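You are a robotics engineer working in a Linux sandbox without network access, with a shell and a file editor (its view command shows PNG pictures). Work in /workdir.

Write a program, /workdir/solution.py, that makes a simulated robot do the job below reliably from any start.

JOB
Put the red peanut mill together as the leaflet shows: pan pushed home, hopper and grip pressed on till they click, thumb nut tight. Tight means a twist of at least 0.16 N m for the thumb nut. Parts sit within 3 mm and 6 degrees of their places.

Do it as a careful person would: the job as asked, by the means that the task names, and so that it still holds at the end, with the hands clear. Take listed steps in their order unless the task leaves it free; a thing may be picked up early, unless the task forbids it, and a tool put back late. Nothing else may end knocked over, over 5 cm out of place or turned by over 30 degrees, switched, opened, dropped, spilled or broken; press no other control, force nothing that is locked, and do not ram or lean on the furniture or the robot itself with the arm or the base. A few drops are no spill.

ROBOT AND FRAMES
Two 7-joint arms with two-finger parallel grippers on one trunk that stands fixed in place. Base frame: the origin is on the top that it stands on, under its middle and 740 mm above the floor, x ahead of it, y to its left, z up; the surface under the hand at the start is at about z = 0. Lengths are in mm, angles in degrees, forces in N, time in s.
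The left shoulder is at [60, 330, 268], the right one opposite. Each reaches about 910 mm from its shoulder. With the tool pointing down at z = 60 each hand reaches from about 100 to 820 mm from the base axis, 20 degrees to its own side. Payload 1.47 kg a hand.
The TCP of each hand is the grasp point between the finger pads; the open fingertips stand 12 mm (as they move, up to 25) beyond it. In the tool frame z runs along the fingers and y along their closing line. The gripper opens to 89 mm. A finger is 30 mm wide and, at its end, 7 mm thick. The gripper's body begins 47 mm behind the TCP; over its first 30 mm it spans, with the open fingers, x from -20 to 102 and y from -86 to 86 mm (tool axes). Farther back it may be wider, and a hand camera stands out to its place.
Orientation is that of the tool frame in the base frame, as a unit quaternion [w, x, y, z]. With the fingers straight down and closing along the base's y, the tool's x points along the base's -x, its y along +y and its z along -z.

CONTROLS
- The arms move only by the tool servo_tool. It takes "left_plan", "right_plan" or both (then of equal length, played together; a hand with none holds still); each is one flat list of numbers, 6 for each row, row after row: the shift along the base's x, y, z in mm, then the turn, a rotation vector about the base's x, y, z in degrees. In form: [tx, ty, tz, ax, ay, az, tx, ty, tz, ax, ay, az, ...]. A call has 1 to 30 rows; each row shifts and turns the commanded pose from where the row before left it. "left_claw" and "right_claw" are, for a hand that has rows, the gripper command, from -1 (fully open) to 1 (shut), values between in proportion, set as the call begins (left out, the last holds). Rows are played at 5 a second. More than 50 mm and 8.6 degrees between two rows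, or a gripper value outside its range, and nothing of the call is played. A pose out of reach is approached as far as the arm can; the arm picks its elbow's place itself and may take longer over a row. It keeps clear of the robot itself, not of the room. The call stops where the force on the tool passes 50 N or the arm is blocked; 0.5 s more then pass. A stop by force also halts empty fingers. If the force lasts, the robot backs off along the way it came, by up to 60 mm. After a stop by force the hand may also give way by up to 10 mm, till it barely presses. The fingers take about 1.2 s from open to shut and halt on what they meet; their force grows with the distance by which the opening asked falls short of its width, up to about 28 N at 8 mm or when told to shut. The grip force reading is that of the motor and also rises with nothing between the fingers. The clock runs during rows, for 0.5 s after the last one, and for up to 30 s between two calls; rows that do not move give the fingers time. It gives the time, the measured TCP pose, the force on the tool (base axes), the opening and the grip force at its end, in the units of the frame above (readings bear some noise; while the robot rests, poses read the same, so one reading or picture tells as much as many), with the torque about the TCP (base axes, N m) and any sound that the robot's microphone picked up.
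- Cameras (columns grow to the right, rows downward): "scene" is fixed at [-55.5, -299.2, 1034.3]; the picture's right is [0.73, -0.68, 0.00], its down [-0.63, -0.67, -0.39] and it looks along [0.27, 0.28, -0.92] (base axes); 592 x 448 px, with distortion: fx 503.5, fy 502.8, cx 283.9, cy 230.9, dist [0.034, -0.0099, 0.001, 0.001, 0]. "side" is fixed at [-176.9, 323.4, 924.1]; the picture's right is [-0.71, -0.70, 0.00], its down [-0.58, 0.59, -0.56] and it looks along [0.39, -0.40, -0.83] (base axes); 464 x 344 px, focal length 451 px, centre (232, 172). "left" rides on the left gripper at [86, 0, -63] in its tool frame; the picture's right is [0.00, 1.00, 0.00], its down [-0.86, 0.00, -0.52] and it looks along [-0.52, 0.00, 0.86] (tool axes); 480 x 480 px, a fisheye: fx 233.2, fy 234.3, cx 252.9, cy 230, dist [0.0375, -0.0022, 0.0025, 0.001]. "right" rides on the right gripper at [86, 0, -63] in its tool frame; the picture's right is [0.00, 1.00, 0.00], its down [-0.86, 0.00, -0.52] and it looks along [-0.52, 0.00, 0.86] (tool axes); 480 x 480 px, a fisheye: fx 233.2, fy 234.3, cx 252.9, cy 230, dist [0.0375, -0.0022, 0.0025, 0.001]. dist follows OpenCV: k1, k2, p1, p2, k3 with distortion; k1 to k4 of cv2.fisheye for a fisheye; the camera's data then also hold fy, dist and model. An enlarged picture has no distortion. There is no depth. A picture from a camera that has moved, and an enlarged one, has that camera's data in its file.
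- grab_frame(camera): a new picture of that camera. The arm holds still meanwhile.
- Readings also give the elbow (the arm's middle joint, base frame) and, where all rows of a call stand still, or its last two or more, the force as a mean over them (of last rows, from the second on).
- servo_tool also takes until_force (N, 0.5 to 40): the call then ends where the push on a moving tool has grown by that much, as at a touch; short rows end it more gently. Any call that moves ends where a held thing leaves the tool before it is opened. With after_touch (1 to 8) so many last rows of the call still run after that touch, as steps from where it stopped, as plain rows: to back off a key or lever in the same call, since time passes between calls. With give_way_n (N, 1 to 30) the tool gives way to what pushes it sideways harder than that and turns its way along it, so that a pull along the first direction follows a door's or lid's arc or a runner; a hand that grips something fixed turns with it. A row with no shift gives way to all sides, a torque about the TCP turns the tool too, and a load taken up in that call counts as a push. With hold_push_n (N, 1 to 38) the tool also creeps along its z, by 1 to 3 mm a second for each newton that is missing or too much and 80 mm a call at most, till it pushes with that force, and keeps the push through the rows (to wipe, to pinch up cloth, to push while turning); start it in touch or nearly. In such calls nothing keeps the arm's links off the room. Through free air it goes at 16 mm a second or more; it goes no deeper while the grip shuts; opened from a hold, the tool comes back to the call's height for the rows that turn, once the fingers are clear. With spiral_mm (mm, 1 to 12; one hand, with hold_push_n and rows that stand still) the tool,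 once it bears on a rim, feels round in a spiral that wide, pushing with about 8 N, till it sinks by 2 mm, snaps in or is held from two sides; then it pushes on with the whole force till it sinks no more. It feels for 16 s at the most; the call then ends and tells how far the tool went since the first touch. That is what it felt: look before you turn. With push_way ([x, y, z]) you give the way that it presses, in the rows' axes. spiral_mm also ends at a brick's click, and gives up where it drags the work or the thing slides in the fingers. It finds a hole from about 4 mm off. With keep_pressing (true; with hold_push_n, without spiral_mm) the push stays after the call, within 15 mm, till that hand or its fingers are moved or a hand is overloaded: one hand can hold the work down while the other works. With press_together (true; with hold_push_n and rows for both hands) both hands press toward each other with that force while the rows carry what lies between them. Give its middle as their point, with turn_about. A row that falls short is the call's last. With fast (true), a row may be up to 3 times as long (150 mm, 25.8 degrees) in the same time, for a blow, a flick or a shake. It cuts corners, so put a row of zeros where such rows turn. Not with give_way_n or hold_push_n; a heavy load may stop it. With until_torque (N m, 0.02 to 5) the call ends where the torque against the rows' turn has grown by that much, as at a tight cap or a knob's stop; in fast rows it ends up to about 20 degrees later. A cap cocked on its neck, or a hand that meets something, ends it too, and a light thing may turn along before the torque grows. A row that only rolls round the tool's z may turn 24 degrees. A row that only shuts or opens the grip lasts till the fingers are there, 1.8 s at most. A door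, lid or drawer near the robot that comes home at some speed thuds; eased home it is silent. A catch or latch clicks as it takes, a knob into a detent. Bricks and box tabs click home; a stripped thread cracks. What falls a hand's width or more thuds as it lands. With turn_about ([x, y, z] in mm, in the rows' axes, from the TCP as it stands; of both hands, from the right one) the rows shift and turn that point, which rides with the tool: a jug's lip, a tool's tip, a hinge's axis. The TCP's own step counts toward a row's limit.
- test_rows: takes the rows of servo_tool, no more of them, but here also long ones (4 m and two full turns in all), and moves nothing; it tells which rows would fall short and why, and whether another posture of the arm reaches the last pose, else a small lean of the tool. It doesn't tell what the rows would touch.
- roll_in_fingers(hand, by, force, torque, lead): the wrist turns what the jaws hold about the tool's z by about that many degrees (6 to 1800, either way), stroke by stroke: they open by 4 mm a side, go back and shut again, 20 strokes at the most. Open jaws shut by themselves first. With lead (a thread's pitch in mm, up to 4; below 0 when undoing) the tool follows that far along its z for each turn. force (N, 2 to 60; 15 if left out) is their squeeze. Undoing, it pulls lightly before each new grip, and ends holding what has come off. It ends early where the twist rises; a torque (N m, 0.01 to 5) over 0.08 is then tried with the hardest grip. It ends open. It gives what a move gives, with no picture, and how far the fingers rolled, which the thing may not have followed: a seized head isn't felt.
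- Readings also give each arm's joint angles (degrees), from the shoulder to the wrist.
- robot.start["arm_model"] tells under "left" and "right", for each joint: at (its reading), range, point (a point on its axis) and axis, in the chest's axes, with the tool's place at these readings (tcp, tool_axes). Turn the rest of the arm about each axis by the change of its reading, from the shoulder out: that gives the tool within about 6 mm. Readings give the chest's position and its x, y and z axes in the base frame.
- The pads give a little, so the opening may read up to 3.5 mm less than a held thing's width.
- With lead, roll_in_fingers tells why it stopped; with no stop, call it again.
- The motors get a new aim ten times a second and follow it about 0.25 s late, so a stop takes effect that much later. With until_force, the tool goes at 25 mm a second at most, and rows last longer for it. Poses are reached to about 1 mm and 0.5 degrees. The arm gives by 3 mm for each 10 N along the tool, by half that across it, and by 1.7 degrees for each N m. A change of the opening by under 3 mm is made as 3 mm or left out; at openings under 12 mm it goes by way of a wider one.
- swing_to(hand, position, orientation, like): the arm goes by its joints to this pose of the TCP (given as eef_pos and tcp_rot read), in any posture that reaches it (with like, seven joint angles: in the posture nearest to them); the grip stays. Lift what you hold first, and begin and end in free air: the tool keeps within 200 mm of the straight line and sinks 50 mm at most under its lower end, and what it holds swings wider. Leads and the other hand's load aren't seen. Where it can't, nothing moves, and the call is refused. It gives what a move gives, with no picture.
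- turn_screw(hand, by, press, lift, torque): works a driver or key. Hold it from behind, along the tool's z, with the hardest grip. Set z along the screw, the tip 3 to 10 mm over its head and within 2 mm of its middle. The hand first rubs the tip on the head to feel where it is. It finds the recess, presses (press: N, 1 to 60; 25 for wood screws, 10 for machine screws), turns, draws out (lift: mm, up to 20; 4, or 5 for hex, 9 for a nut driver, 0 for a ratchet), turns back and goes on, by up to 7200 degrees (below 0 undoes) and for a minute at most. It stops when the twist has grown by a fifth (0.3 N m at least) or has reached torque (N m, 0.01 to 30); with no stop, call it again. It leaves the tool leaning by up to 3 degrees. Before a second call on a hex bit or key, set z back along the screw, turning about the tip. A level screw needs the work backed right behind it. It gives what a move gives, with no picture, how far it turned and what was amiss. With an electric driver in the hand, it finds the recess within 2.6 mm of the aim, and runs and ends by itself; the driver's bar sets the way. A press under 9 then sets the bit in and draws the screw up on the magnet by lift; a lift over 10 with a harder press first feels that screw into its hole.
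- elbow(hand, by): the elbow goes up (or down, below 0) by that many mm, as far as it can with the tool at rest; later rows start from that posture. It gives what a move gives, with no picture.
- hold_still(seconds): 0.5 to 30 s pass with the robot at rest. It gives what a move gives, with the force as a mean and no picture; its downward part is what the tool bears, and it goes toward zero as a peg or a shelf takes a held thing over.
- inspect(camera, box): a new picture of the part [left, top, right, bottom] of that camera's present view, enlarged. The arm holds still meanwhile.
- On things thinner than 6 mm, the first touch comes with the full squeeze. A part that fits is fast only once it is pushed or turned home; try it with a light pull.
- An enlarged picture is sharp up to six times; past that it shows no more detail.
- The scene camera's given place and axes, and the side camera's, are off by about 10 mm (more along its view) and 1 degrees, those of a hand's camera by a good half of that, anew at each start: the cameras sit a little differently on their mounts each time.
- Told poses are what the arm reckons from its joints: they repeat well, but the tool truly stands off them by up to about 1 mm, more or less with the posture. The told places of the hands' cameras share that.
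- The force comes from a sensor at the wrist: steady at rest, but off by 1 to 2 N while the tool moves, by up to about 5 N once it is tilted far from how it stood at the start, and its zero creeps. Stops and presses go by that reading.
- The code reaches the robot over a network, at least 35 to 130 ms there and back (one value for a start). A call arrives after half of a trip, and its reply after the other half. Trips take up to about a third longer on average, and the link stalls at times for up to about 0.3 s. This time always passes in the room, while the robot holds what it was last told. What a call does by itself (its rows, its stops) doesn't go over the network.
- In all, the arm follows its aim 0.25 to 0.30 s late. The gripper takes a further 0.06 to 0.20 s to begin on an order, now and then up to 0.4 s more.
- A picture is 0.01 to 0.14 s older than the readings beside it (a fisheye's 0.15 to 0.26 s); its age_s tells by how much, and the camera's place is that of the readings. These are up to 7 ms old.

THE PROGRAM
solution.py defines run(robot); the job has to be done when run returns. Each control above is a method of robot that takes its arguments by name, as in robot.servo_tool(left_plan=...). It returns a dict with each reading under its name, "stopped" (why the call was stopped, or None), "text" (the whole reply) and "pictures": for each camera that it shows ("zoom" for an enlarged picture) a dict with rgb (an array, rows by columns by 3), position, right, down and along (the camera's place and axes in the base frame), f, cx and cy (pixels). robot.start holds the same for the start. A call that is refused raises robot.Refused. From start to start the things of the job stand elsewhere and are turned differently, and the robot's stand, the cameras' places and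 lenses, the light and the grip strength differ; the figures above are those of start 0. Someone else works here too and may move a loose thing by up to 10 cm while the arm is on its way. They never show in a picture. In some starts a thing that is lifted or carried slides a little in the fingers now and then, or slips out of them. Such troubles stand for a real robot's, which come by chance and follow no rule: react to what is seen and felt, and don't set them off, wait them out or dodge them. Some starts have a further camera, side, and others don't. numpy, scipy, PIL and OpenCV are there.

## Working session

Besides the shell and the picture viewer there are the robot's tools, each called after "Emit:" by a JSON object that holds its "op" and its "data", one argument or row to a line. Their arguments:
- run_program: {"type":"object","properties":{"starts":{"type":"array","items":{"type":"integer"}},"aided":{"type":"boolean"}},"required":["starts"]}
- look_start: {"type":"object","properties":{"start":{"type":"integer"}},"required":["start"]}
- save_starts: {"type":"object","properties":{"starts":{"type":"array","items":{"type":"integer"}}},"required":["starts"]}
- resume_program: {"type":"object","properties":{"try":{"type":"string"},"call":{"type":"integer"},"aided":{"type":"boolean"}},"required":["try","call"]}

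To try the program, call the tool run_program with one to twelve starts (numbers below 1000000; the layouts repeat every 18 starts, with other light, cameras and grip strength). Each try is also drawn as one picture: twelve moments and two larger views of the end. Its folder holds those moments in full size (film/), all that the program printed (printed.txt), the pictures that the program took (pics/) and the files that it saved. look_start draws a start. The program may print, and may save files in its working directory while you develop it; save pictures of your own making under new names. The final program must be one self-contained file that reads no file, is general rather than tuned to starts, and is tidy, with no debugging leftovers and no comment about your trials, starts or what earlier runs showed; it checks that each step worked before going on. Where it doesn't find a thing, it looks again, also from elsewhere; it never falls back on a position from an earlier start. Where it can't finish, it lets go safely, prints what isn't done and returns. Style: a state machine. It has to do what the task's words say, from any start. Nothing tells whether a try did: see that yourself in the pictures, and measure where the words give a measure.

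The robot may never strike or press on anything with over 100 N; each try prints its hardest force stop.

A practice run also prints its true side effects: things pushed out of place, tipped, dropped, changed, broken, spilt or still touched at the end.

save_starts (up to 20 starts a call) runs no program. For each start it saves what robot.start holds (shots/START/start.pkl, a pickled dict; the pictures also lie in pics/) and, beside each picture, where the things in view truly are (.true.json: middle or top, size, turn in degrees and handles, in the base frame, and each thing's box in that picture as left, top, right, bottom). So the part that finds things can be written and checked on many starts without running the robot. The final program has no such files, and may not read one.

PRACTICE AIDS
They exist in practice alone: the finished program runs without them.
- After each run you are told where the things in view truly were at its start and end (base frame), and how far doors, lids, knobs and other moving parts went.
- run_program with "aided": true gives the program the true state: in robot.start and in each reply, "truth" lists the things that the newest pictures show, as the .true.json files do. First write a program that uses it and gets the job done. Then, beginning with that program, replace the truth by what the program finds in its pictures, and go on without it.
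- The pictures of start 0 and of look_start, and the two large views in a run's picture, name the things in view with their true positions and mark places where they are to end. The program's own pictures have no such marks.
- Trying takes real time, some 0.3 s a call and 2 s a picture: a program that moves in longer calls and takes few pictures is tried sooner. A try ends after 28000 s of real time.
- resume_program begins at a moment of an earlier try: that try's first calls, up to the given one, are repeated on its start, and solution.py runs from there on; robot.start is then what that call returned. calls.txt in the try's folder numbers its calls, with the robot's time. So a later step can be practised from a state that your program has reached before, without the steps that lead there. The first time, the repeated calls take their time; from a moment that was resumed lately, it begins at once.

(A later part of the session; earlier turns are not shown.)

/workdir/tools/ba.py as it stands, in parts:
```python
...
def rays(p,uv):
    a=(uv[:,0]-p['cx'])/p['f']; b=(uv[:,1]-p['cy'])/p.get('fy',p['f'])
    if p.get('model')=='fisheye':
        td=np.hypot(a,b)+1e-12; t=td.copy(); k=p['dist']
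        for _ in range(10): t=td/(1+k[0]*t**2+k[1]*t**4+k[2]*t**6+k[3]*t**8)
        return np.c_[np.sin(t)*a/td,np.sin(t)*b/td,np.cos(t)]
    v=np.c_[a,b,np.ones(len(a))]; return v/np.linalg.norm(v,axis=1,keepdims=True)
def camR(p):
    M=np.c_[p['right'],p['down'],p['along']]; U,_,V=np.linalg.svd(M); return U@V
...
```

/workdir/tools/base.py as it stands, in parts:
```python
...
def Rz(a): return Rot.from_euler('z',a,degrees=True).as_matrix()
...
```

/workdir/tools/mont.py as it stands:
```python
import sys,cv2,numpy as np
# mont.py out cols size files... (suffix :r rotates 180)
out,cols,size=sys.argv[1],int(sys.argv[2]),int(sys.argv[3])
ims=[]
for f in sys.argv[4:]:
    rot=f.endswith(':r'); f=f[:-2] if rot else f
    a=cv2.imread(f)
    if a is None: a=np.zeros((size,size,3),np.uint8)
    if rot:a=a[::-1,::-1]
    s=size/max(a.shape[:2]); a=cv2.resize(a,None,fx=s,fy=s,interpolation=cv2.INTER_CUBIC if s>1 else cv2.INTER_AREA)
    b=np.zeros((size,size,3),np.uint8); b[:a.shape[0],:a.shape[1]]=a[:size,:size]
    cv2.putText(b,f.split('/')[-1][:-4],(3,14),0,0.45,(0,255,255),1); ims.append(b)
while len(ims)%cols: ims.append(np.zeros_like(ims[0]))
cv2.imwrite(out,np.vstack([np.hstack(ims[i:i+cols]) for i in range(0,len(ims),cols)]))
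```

View /workdir/view/a.png

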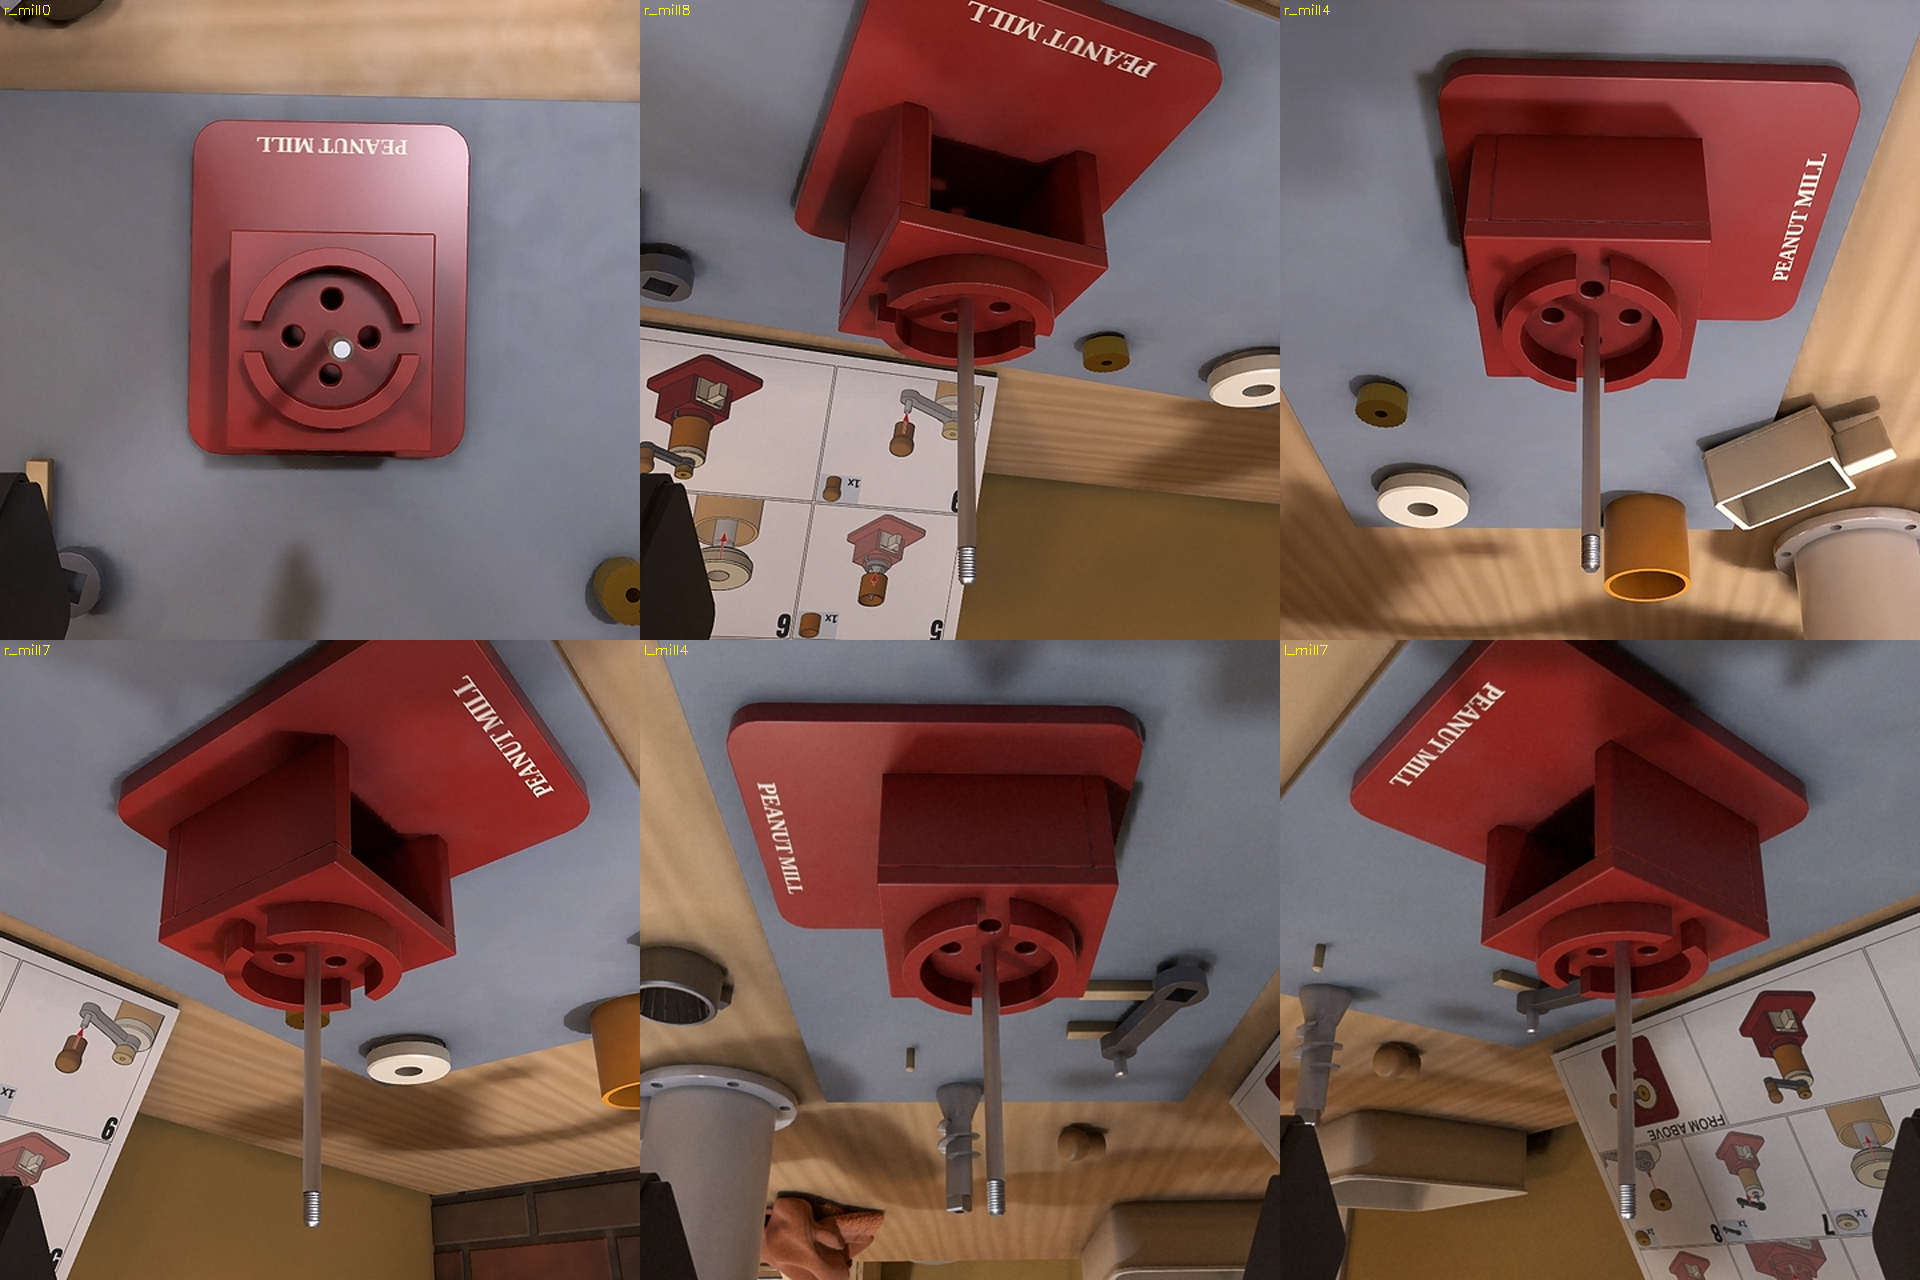

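```bash
cd /workdir; cat > tools/tri.py <<'E'
import sys,pickle,numpy as np
sys.path.insert(0,'/workdir/tools')
from base import *
from ba import rays,camR
D='/workdir/runs/004_start0'
def load(n,d=D):
    p=pickle.load(open(f'{d}/{n}.pkl','rb')); x=np.load(f'{d}/he_{n[0]}.npy')
    R=camR(p); p['position']=p['position']+R@x[:3]; R=R@Rot.from_rotvec(x[3:]/300).as_matrix()
    p['right'],p['down'],p['along']=R.T; return p
def tri(obs,s=640/480):
    A=np.zeros((3,3));b=np.zeros(3);L=[]
    for n,u,v in obs:
        p=load(n); r=camR(p)@rays(p,(np.array([[u%640,v%640]])+.5)/s-.5)[0]
        M=np.eye(3)-np.outer(r,r);A+=M;b+=M@p['position'];L.append((M,p['position']))
    X=np.linalg.solve(A,b); return X,max(np.linalg.norm(M@(X-c)) for M,c in L)
if __name__=='__main__':
    pts={'rod':[('r_mill0',342,349),('r_mill8',967,583),('r_mill4',1591,570),('r_mill7',312,1225)],
    'topFR':[('r_mill0',232,231),('r_mill8',895,223),('r_mill4',1711,241),('r_mill7',337,860)],
    'topFL':[('r_mill0',436,234),('r_mill8',1107,266),('r_mill4',1688,378),('r_mill7',456,953)],
    'topBR':[('r_mill0',227,446),('r_mill8',838,332),('r_mill4',1465,236),('r_mill7',159,942)],
    'botFR':[('r_mill8',903,102),('r_mill4',1702,138),('r_mill7',333,734)],
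    'botFRin':[('r_mill8',924,106),('r_mill7',346,746)],
    'ceilFRin':[('r_mill8',927,209),('r_mill7',350,851)],
    'botFL':[('r_mill8',1095,153),('r_mill7',447,838)],
    'botFLin':[('r_mill8',1076,150),('r_mill7',434,835)],
    'botFLin2':[('r_mill8',1056,163),('r_mill7',415,840)],
    'notchRF_out':[('r_mill0',247,320),('r_mill8',888,304),('r_mill4',1610,278),('r_mill7',266,933)],
    'notchRF_in':[('r_mill0',263,321),('r_mill4',1609,291),('r_mill7',277,940)],
    'holeF':[('r_mill0',331,298),('r_mill4',1630,316),('r_mill7',336,961)],
    }
    o=None
    for k,v in pts.items():
        X,e=tri(v)
        if o is None:o=np.r_[X[:2],8];print(X)
        print(k,(Rz(-91).T@(X-o)).round(1),round(e,2))
E
python3 tools/tri.py;  d=runs/004_start0; python3 tools/mont.py view/a.png 4 480 $d/r_{crank,auger,grip,burr}3.png $d/r_{crank,auger,grip,burr}2.png $d/l_{hopper,cover,nut,pan}2.png
```

```text
[263.94988683 -19.64383632 172.1569588 ]
rod [  0.    0.  164.2] 0.93
topFR [ 38.9 -39.4  62.2] 1.52
topFL [-38.3 -39.5  61.3] 1.42
topBR [39.1 42.2 62.3] 0.78
botFR [ 39.7 -40.   11.5] 0.57
botFRin [ 31.8 -39.9  10.9] 0.24
ceilFRin [ 29.5 -39.   53.8] 1.03
botFL [-38.  -39.5   8.8] 0.99
botFLin [-30.6 -38.    9.8] 0.02
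botFLin2 [-24.6 -32.5  13.5] 0.18
notchRF_out [31.7 -5.5 72.6] 0.91
notchRF_in [25.6 -5.4 72.1] 0.81
holeF [  2.5 -13.3  68.9] 4.53
```

View /workdir/view/a.png

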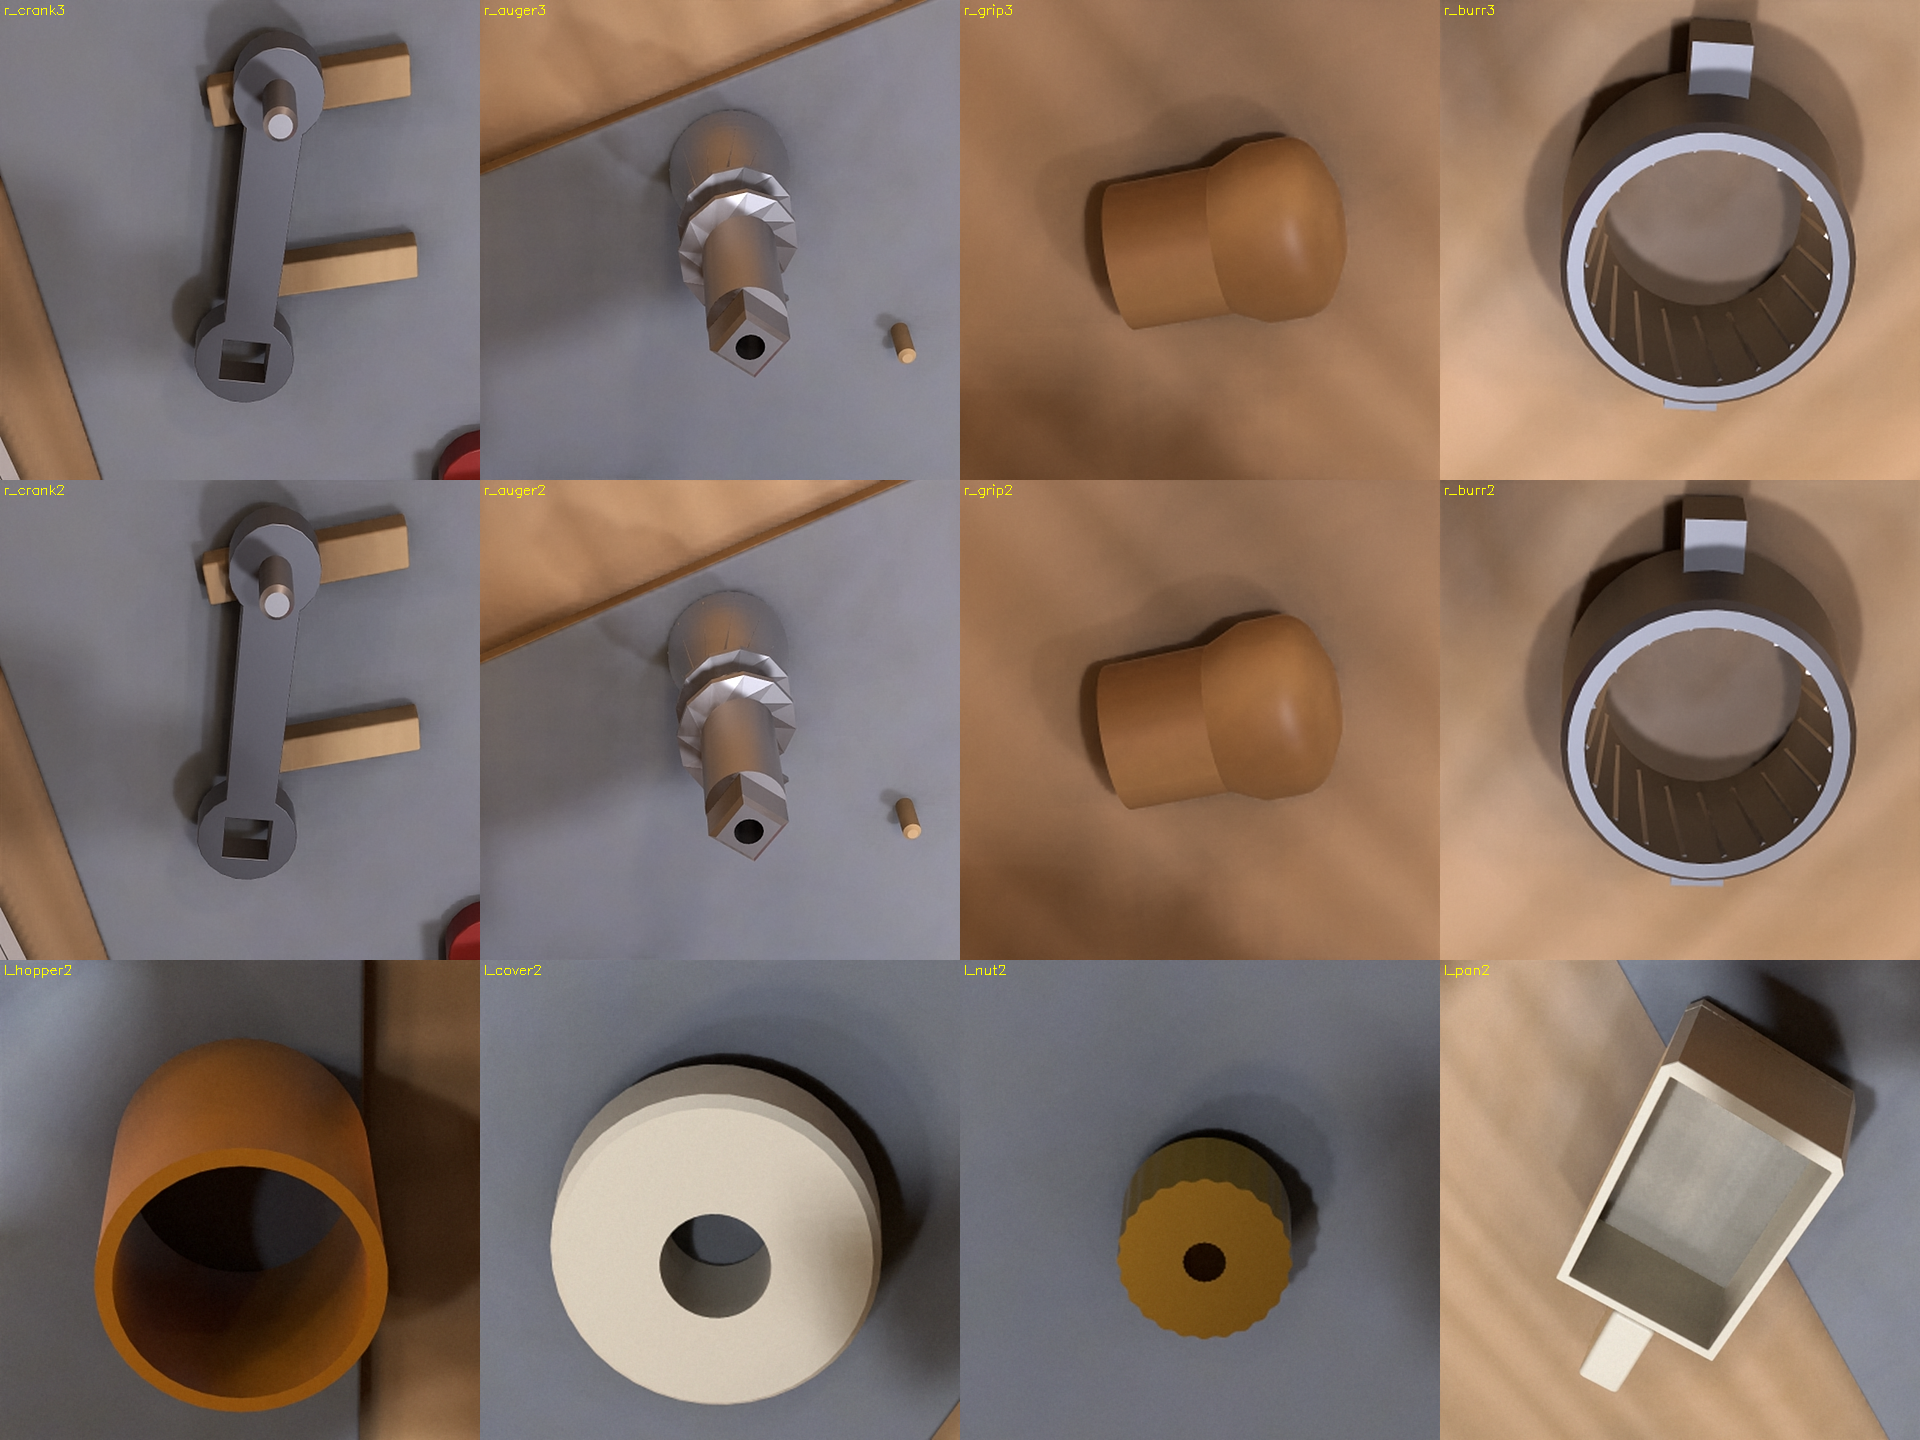

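```bash
cd /workdir; mkdir -p src; cat > src/a_head.py <<'E'
"""Assembles the peanut mill as its leaflet shows.

Lengths are in mm, angles in degrees, poses are 4 x 4 matrices in the robot's base frame.
"""
import itertools

import cv2
import numpy as np
from scipy.optimize import least_squares
from scipy.spatial.transform import Rotation

HANDS = ("left", "right")
EX, EY, EZ = np.eye(3)


# ---------------------------------------------------------------- poses

def unit(v):
    v = np.asarray(v, float)
    return v / (np.linalg.norm(v, axis=-1, keepdims=True) + 1e-12)


def pose(position=(0, 0, 0), rotation=None):
    T = np.eye(4)
    T[:3, 3] = position
    if rotation is not None:
        T[:3, :3] = rotation
    return T


def shift(x=0.0, y=0.0, z=0.0):
    return pose((x, y, z))


def turn(axis, degrees, about=(0, 0, 0)):
    R = Rotation.from_rotvec(unit(axis) * degrees, degrees=True).as_matrix()
    return pose(np.asarray(about, float) - R @ about, R)


def inv(T):
    return pose(-T[:3, :3].T @ T[:3, 3], T[:3, :3].T)


def apply(T, points):
    return np.asarray(points, float) @ T[:3, :3].T + T[:3, 3]


def rotvec(R):
    return Rotation.from_matrix(R[..., :3, :3]).as_rotvec(degrees=True)


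def twist(x):
    """The pose of a shift and a rotation vector in radians."""
    return pose(x[:3], Rotation.from_rotvec(x[3:6]).as_matrix())


def angle(a, b):
    return float(np.degrees(np.arccos(np.clip(unit(a) @ unit(b), -1, 1))))


def heading(v):
    return float(np.degrees(np.arctan2(v[1], v[0])))


def wrap(degrees, period=360):
    return (degrees + period / 2) % period - period / 2


def gap(A, B):
    """The distance and the angle between two poses."""
    return (float(np.linalg.norm(A[:3, 3] - B[:3, 3])),
            float(np.linalg.norm(rotvec(A[:3, :3] @ B[:3, :3].T))))


def aligning(a, b, about=(0, 0, 0)):
    """The shortest turn that takes direction a to direction b."""
    axis = np.cross(a, b)
    if np.linalg.norm(axis) < 1e-9:
        axis = np.cross(a, (0.6, 0.48, 0.64))
    return turn(axis, angle(a, b), about)


def blend(A, B, s):
    R = Rotation.from_rotvec(s * rotvec(B[:3, :3] @ A[:3, :3].T), degrees=True).as_matrix()
    return pose(A[:3, 3] + s * (B[:3, 3] - A[:3, 3]), R @ A[:3, :3])


def tool_down(position, yaw=0.0, lean=0.0):
    """Fingers down; the camera looks toward yaw, and the tips lean that way."""
    return pose(position) @ turn(EZ, yaw) @ turn(EY, 180 - lean)

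E
cat > src/c_arm.py <<'E'

# ---------------------------------------------------------------- arm kinematics

class Arm:
    """Forward and inverse kinematics of one arm, for many postures at once."""

    EASY = np.array([45.0, -15.0, -10.0, 120.0, 0.0, 80.0, 0.0])
    STIFFNESS = np.array([0.15, 0.6, 1.0, 0.3, 0.7, 0.3, 0.05])

    def __init__(self, model, chest):
        self.at = np.array(model["at"])
        self.low, self.high = np.array(model["range"]).T
        self.points = apply(chest, model["point"])
        self.axes = unit(model["axis"]) @ chest[:3, :3].T
        u, _, v = np.linalg.svd(np.array(model["tool_axes"]).T)
        self.tool = chest @ pose(model["tcp"], u @ v)
        self.cross = np.array([np.cross(a, np.eye(3)).T for a in self.axes])

    def chain(self, q):
        """The tool's poses, and the points and axes of the joints."""
        q = np.radians(np.atleast_2d(q) - self.at)
        R, t = np.tile(np.eye(3), (len(q), 1, 1)), np.zeros((len(q), 3))
        points, axes = [], []
        for i, K in enumerate(self.cross):
            points.append(R @ self.points[i] + t)
            axes.append(R @ self.axes[i])
            s, c = np.sin(q[:, i])[:, None, None], np.cos(q[:, i])[:, None, None]
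            R = R @ (np.eye(3) + s * K + (1 - c) * (K @ K))
            t = points[-1] - R @ self.points[i]
        T = np.tile(np.eye(4), (len(q), 1, 1))
        T[:, :3, :3], T[:, :3, 3] = R, t
        return T @ self.tool, np.stack(points, 1), np.stack(axes, 1)

    def margin(self, q):
        return np.minimum(q - self.low, self.high - q).min(-1)

    def solve(self, goals, q, steps=25, relax=0.0):
        """Postures for the goals, starting from q; relax draws them toward an easy one."""
        q = np.array(np.broadcast_to(q, (max(len(goals), len(np.atleast_2d(q))), 7)), float)
        for step in range(steps + 1):
            T, points, axes = self.chain(q)
            swing = rotvec(goals[:, :3, :3] @ T[:, :3, :3].transpose(0, 2, 1))
            error = np.c_[(goals[:, :3, 3] - T[:, :3, 3]) / 4, swing]
            size = np.linalg.norm(error, axis=1)
            if step == steps or (not relax and size.max() < 0.05):
                return q, size < 0.3
            arms = np.cross(axes, T[:, None, :3, 3] - points) * np.radians(1) / 4
            J = np.concatenate([arms, axes], 2).transpose(0, 2, 1)
            pull = np.zeros_like(q)
            if relax and step < steps - 4:
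                pull = self.STIFFNESS * (self.EASY - q) * 0.25
                pull += np.maximum(0, self.low + 22 - q) - np.maximum(0, q - self.high + 22)
                pull = np.clip(pull * relax, -12, 12)
            error = error * np.minimum(1, 35 / (size + 1e-9))[:, None] - np.einsum("nij,nj->ni", J, pull)
            x = np.linalg.solve(J @ J.transpose(0, 2, 1) + 0.003 * np.eye(6), error[..., None])[..., 0]
            q = np.clip(q + pull + np.einsum("nij,ni->nj", J, x), self.low + 1, self.high - 1)

    def postures(self, goals):
        """Several postures for each goal: the goals' indices and the joint angles."""
        seeds = np.array([[a, -20, b, 125, c, 80, 0] for a, b, c in
                          ((45, 0, 0), (110, -50, -30), (-20, 30, 20), (60, -20, 80), (60, -20, -80))], float)
        index = np.repeat(np.arange(len(goals)), len(seeds))
        q = np.tile(seeds, (len(goals), 1))
        T, _, axes = self.chain(q)
        across, wanted = T[:, :3, 0], goals[index, :3, 0]
        roll = np.arctan2(np.sum(np.cross(across, wanted) * axes[:, 6], 1), np.sum(across * wanted, 1))
        q[:, 6] = np.clip(np.degrees(roll), -150, 150)
        q, reached = self.solve(goals[index], q, 32, 1.0)
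        return index[reached], q[reached]

    def strain(self, q):
        """How far a posture is from an easy one and how near to the joints' ends."""
        near = np.maximum(0, 25 - np.minimum(q - self.low, self.high - q))
        return (self.STIFFNESS * (q - self.EASY) ** 2).sum(-1) / 4000 + (near ** 2).sum(-1) / 150

E
cat > tools/t1.py <<'E'
exec(open('/workdir/src/a_head.py').read()+open('/workdir/src/c_arm.py').read())
import pickle,glob,time
s=pickle.load(open('shots/0/start.pkl','rb'))
ch=pose(s['chest position'],np.array(s['chest axes']).T)
A={h:Arm(s['arm_model'][h],ch) for h in HANDS}
e=[]
for f in glob.glob('runs/004_start0/[lr]_*.pkl'):
    p=pickle.load(open(f,'rb')); T=A[p['cam']].chain(p['joints'])[0][0]; e.append(gap(T,pose(*p['tool'])))
print(np.mean(e,0),np.max(e,0))
a=A['right']
for P in [(264,-20,180),(53,-205,15),(126,-224,15),(157,-497,15),(91,-144,15)]:
  for lean in (0,90):
    G=np.array([tool_down(P,y,lean) for y in range(-180,180,45)])
    t=time.time();i,q=a.postures(G);print(P,lean,time.time()-t)
    if lean==90 and P[2]<100: continue
    for k in range(len(G)):
        if (i==k).any():
            Q=q[i==k];c=a.strain(Q);print('  ',-180+45*k,len(Q),Q[c.argmin()].round(),c.min().round(1))
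E
python3 tools/t1.py
```

```text
[0.47145517 0.1068421 ] [0.95119723 0.20197668]
(264, -20, 180) 0 0.016122817993164062
   -180 5 [ 63. -16.  -6. 141.  -2.  54.  58.] 0.1
   -135 5 [ 64. -16.  -7. 141.  -2.  54.  13.] 0.1
   -90 5 [ 64. -16.  -7. 141.  -2.  54. -31.] 0.1
   -45 5 [ 64. -16.  -7. 141.  -2.  54. -76.] 0.2
   0 4 [  65.  -16.   -8.  141.   -3.   54. -121.] 0.3
   45 2 [  76.  -16.  -19.  141.   -6.   54. -163.] 1.6
   90 5 [ 62. -16.  -5. 141.  -2.  54. 148.] 0.4
   135 5 [ 62. -16.  -5. 141.  -2.  54. 103.] 0.2
(264, -20, 180) 90 0.016993284225463867
   -180 5 [ 31.  43.   1.  94.  40. 125.  26.] 1.0
   -135 5 [ 53.  61.  -3.  61.  12. 148.   8.] 1.5
   -90 5 [ 80.  54. -11.  75. -24. 136. -27.] 1.3
   -45 5 [100.  33. -12. 113. -48. 109. -29.] 0.9
   0 5 [103.  10.  -5. 151. -82.  92. -19.] 1.5
   90 5 [ 33.  -4. -14. 169. 108.  84.  14.] 3.4
   135 5 [ 21.  21.  -4. 133.  66. 103.  23.] 1.0
(53, -205, 15) 0 0.01568913459777832
(53, -205, 15) 90 0.016704797744750977
(126, -224, 15) 0 0.015825748443603516
(126, -224, 15) 90 0.016476154327392578
(157, -497, 15) 0 0.014026641845703125
(157, -497, 15) 90 0.016439199447631836
(91, -144, 15) 0 0.01513361930847168
(91, -144, 15) 90 0.016652345657348633
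```

```bash
cd /workdir; python3 - <<'E'
s=open('src/c_arm.py').read()
s=s.replace("""        seeds = np.array([[a, -20, b, 125, c, 80, 0] for a, b, c in
                          ((45, 0, 0), (110, -50, -30), (-20, 30, 20), (60, -20, 80), (60, -20, -80))], float)
""","""        seeds = np.array([[45, -20, 0, 125, 0, 80, 0], [110, -50, -30, 125, -30, 80, 0],
                          [-20, -20, 30, 125, 20, 80, 0], [60, -10, -10, 160, 90, 20, 0],
                          [60, -10, -10, 160, -90, 20, 0], [60, -10, 0, 160, 150, -30, 0],
                          [60, -10, 0, 160, -150, -30, 0]], float)
""")
open('src/c_arm.py','w').write(s)
E
sed -i 's/for lean in (0,90)/for lean in (0,)/; s/range(-180,180,45)/range(-180,180,90)/; s/-180+45\*k/-180+90*k/' tools/t1.py; python3 tools/t1.py
cat src/a_head.py src/c_arm.py > solution.py; cat >> solution.py <<'E'
import pickle
def quat(T):
    q=Rotation.from_matrix(T[:3,:3]).as_quat(); return [float(v) for v in (q[3],q[0],q[1],q[2])]
def tcp(r,h):
    q=r[h+'_tcp_rot']; return pose(r[h+'_eef_pos'],Rotation.from_quat([q[1],q[2],q[3],q[0]]).as_matrix())
def run(robot):
    s=robot.start
    ch=pose(s['chest position'],np.array(s['chest axes']).T)
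    A={h:Arm(s['arm_model'][h],ch) for h in HANDS}
    def swing(h,T,like=None):
        if like is None:
            i,q=A[h].postures(T[None]); like=q[A[h].strain(q).argmin()]
        try:
            r=robot.swing_to(hand=h,position=[float(v) for v in T[:3,3]],orientation=quat(T),like=[float(v) for v in like])
            print('swing',h,r['time'],r['stopped'],np.round(gap(tcp(r,h),T),2),np.round(like),r[h+'_joint angles'])
            return r
        except robot.Refused as e: print('refused',h,T[:3,3],e)
    def snap(cam,name,r,box=None):
        if box is None: p=robot.grab_frame(camera=cam)['pictures'][cam]
        else: p=robot.inspect(camera=cam,box=box)['pictures']['zoom']
        p=dict(p);p['r']={k:v for k,v in r.items() if k!='pictures'}
        pickle.dump(p,open(name+'.pkl','wb'));cv2.imwrite(name+'.png',p['rgb'][:,:,::-1])
    r=swing('left',tool_down((300,350,300),-90)); print(r['text'])
    r=swing('right',tool_down((260,-300,260),-90))
    r=robot.test_rows(right_plan=[-150,100,0,0,0,0, 0,0,-200,0,0,0]); print(r.keys(),r['text'])
    r=robot.test_rows(right_plan=[0,0,-100,0,0,0, 0,0,0,0,0,170]); print(r['text'])
    r=robot.test_rows(right_plan=[0,0,-100,0,0,0]); print(r)
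    r=robot.test_rows(right_plan=[0,600,0,0,0,0]); print(r['text'])
    for k,(yaw,claw) in enumerate([(0,-1),(-90,-1),(-180,-1),(-180,1),(-90,1),(-90,0)]):
        r=swing('right',tool_down((330,-120,230),yaw))
        r=robot.servo_tool(right_plan=[0.]*6,right_claw=claw)
        if k==0: r=swing('left',tool_down((330,170,250),-90,59))
        r=robot.hold_still(seconds=1)
        print(r['right_width'],r['time'])
        snap('left',f'g{k}',r,[120,70,390,340]); snap('right',f'own{k}',r)
        if k in(0,1): snap('left',f'gf{k}',r); snap('side',f'gs{k}',r);snap('scene',f'gc{k}',r)
E
```

```text
[0.47145517 0.1068421 ] [0.95119723 0.20197668]
(264, -20, 180) 0 0.014808177947998047
   -180 5 [ 63. -16.  -6. 141.  -2.  54.  58.] 0.1
   -90 5 [ 64. -16.  -7. 141.  -2.  54. -31.] 0.1
   0 4 [  65.  -16.   -8.  141.   -3.   54. -121.] 0.3
   90 4 [ 62. -16.  -5. 141.  -2.  54. 148.] 0.4
(53, -205, 15) 0 0.014271736145019531
   -90 1 [  42.   -9.   41.  169. -162.  -18.  156.] 8.7
   0 1 [  72.   -6.   18.  168. -174.  -18.   84.] 11.3
(126, -224, 15) 0 0.014214515686035156
   -180 1 [  87.   -6.  -24.  168.  171.  -18. -109.] 10.4
   0 1 [ 81.  -6. -19. 168. 174. -18.  68.] 11.0
   90 1 [ 84.  -6. -21. 168. 173. -18. -20.] 10.6
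(157, -497, 15) 0 0.013739824295043945
   -180 1 [  45.  -39.  -87.  165.  111.  -42. -158.] 6.2
   -90 2 [ 45. -32. -87. 164. 116. -36. 107.] 5.6
   0 2 [ 45. -33. -87. 164. 115. -37.  18.] 5.5
   90 2 [ 45. -34. -87. 164. 114. -38. -71.] 5.5
(91, -144, 15) 0 0.01385951042175293
   -90 1 [ 105.    5.  -27.  156. -174.  -20.  163.] 11.7
```

Emit:
{"op": "run_program", "data": {
  "starts": [0]
}}

```text
start 0: the program ran to its end; ended at 38 s after 43 calls; force stops 0; side effects: none; picture: runs/005_start0/film.png
truly, at the start (base frame, mm): peanut mill middle [244.0, -20.0, 90.0], turned -91.0 degrees; catch pan middle [140.0, 167.0, 23.0], turned -60.0 degrees; ring burr middle [91.0, -144.0, 12.0], turned -47.0 degrees; auger middle [250.0, -306.0, 54.0], turned 122.0 degrees; hopper cover middle [378.0, 222.0, 17.0], turned 101.0 degrees; crank middle [363.0, -169.0, 29.0], turned -107.0 degrees; hopper middle [229.0, 263.0, 36.0], turned -175.0 degrees; thumb nut middle [380.0, 114.0, 16.0], turned 69.0 degrees; crank grip middle [356.0, -417.0, 14.0], turned -99.0 degrees; mill leaflet middle [558.0, -130.0, 133.0], turned -89.0 degrees; mill board middle [294.0, -21.0, 12.0], turned -91.0 degrees
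truly, at the end (base frame, mm): peanut mill middle [244.0, -20.0, 90.0], turned -91.0 degrees; catch pan middle [140.0, 167.0, 23.0], turned -60.0 degrees; ring burr middle [91.0, -144.0, 12.0], turned -47.0 degrees; auger middle [250.0, -306.0, 54.0], turned 122.0 degrees; hopper cover middle [378.0, 222.0, 17.0], turned 101.0 degrees; crank middle [363.0, -169.0, 29.0], turned -107.0 degrees; hopper middle [229.0, 263.0, 36.0], turned -175.0 degrees; thumb nut middle [380.0, 114.0, 16.0], turned 69.0 degrees; crank grip middle [356.0, -417.0, 14.0], turned -99.0 degrees; mill board middle [294.0, -21.0, 12.0], turned -91.0 degrees; mill leaflet middle [558.0, -130.0, 133.0], turned -89.0 degrees
44.  -6.  85.  92.] [6.0, -48.7, -7.2, 143.6, -5.2, 84.9, 91.5]
time: 5.3
left_eef_pos: [299.7, 349.7, 300.2]
left_tcp_rot: [0.001, 0.708, 0.706, -0.001]
left_force: [-0.4, -0.3, 0.3]
left_wrist_torque: [0.04, -0.06, 0.0]
left_width: 88.8
left_grasp_force: 0.1
left_joint angles: [6.0, -48.7, -7.2, 143.6, -5.2, 84.9, 91.5]
left_elbow: [-124.1, 356.0, 499.9]
right_eef_pos: [424.9, -183.7, 278.4]
right_tcp_rot: [0.0, 0.0, 1.0, 0.0]
right_force: [-0.1, 0.0, 0.0]
right_wrist_torque: [-0.01, -0.02, 0.0]
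right_width: 88.8
right_grasp_force: 0.1
right_joint angles: [81.6, -27.5, -49.9, 124.5, -21.5, 75.1, -139.2]
right_elbow: [84.0, -440.0, 543.0]
chest position: [0.1, -0.3, 268.1]
chest axes: [[1.0, 0.0, 0.0], [0.0, 1.0, 0.0], [0.0, 0.0, 1.0]]
swing right 7.4 None [0.54 0.16] [ 23. -59.  -9. 154.  -8.  85. -71.] [22.6, -59.7, -9.4, 154.6, -8.1, 84.8, -71.4]
dict_keys(['stopped', 'text', 'right hand would fall short', 'pictures']) right hand would fall short: row 2 (row 2: joint 2, 4 at its end (1 is at the shoulder); short by 40.0 mm and 0.0 degrees; another posture of the arm reaches the last pose)
right hand would fall short: row 2 (row 2: joint 2, 7 at its end (1 is at the shoulder); short by 1.0 mm and 7.0 degrees; another posture of the arm reaches the last pose)
{'stopped': None, 'text': 'every row is in reach', 'every row is in reach': '', 'pictures': {}}
right hand would fall short: row 1 (row 1: the arm would meet the other arm; short by 38.0 mm and 0.0 degrees; no clear posture reaches the last pose from here; it does with the tool turned by [11.0, 11.0, 0.0] degrees about the base axes)
swing right 9.7 None [0.68 0.34] [  49.  -25.  -10.  141.   -5.   64. -138.] [49.4, -25.2, -10.1, 140.6, -5.0, 64.5, -137.9]
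swing left 12.4 None [0.24 0.12] [ 18. -37. -23. 159.  51.  67.  64.] [17.5, -36.9, -22.3, 159.1, 51.1, 67.4, 63.6]
88.8 13.9
swing right 16.8 None [0.3  0.27] [ 48. -25.  -9. 141.  -4.  64. -48.] [45.7, -25.0, -7.0, 140.6, -3.3, 64.5, -49.1]
88.8 19.1
swing right 22.1 None [0.51 0.16] [ 46. -25.  -8. 141.  -4.  64.  41.] [44.9, -25.1, -6.3, 140.7, -2.9, 64.3, 40.4]
88.8 24.4
swing right 25.3 None [0.46 0.26] [ 46. -25.  -8. 141.  -4.  64.  41.] [44.9, -25.1, -6.3, 140.7, -2.9, 64.3, 40.2]
0.0 28.9
swing right 31.6 None [0.58 0.16] [ 48. -25.  -9. 141.  -4.  64. -48.] [46.5, -25.2, -7.6, 140.7, -3.7, 64.3, -48.8]
0.0 33.9
swing right 34.8 None [0.54 0.23] [ 48. -25.  -9. 141.  -4.  64. -48.] [46.5, -25.2, -7.6, 140.7, -3.7, 64.3, -48.7]
44.4 38.0
```

```bash
cd /workdir; d=runs/005_start0; cat $d/printed.txt; python3 tools/mont.py view/a.png 4 480 $d/g{0,1,2,3,4,5}.png:r $d/gf{0,1}.png:r $d/own{0,4,5}.png $d/gs0.png
```

```text
swing left 5.3 None [0.47 0.23] [  7. -49.  -8. 144.  -6.  85.  92.] [6.0, -48.7, -7.2, 143.6, -5.2, 84.9, 91.5]
time: 5.3
left_eef_pos: [299.7, 349.7, 300.2]
left_tcp_rot: [0.001, 0.708, 0.706, -0.001]
left_force: [-0.4, -0.3, 0.3]
left_wrist_torque: [0.04, -0.06, 0.0]
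left_width: 88.8
left_grasp_force: 0.1
left_joint angles: [6.0, -48.7, -7.2, 143.6, -5.2, 84.9, 91.5]
left_elbow: [-124.1, 356.0, 499.9]
right_eef_pos: [424.9, -183.7, 278.4]
right_tcp_rot: [0.0, 0.0, 1.0, 0.0]
right_force: [-0.1, 0.0, 0.0]
right_wrist_torque: [-0.01, -0.02, 0.0]
right_width: 88.8
right_grasp_force: 0.1
right_joint angles: [81.6, -27.5, -49.9, 124.5, -21.5, 75.1, -139.2]
right_elbow: [84.0, -440.0, 543.0]
chest position: [0.1, -0.3, 268.1]
chest axes: [[1.0, 0.0, 0.0], [0.0, 1.0, 0.0], [0.0, 0.0, 1.0]]
swing right 7.4 None [0.54 0.16] [ 23. -59.  -9. 154.  -8.  85. -71.] [22.6, -59.7, -9.4, 154.6, -8.1, 84.8, -71.4]
dict_keys(['stopped', 'text', 'right hand would fall short', 'pictures']) right hand would fall short: row 2 (row 2: joint 2, 4 at its end (1 is at the shoulder); short by 40.0 mm and 0.0 degrees; another posture of the arm reaches the last pose)
right hand would fall short: row 2 (row 2: joint 2, 7 at its end (1 is at the shoulder); short by 1.0 mm and 7.0 degrees; another posture of the arm reaches the last pose)
{'stopped': None, 'text': 'every row is in reach', 'every row is in reach': '', 'pictures': {}}
right hand would fall short: row 1 (row 1: the arm would meet the other arm; short by 38.0 mm and 0.0 degrees; no clear posture reaches the last pose from here; it does with the tool turned by [11.0, 11.0, 0.0] degrees about the base axes)
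swing right 9.7 None [0.68 0.34] [  49.  -25.  -10.  141.   -5.   64. -138.] [49.4, -25.2, -10.1, 140.6, -5.0, 64.5, -137.9]
swing left 12.4 None [0.24 0.12] [ 18. -37. -23. 159.  51.  67.  64.] [17.5, -36.9, -22.3, 159.1, 51.1, 67.4, 63.6]
88.8 13.9
swing right 16.8 None [0.3  0.27] [ 48. -25.  -9. 141.  -4.  64. -48.] [45.7, -25.0, -7.0, 140.6, -3.3, 64.5, -49.1]
88.8 19.1
swing right 22.1 None [0.51 0.16] [ 46. -25.  -8. 141.  -4.  64.  41.] [44.9, -25.1, -6.3, 140.7, -2.9, 64.3, 40.4]
88.8 24.4
swing right 25.3 None [0.46 0.26] [ 46. -25.  -8. 141.  -4.  64.  41.] [44.9, -25.1, -6.3, 140.7, -2.9, 64.3, 40.2]
0.0 28.9
swing right 31.6 None [0.58 0.16] [ 48. -25.  -9. 141.  -4.  64. -48.] [46.5, -25.2, -7.6, 140.7, -3.7, 64.3, -48.8]
0.0 33.9
swing right 34.8 None [0.54 0.23] [ 48. -25.  -9. 141.  -4.  64. -48.] [46.5, -25.2, -7.6, 140.7, -3.7, 64.3, -48.7]
44.4 38.0
```

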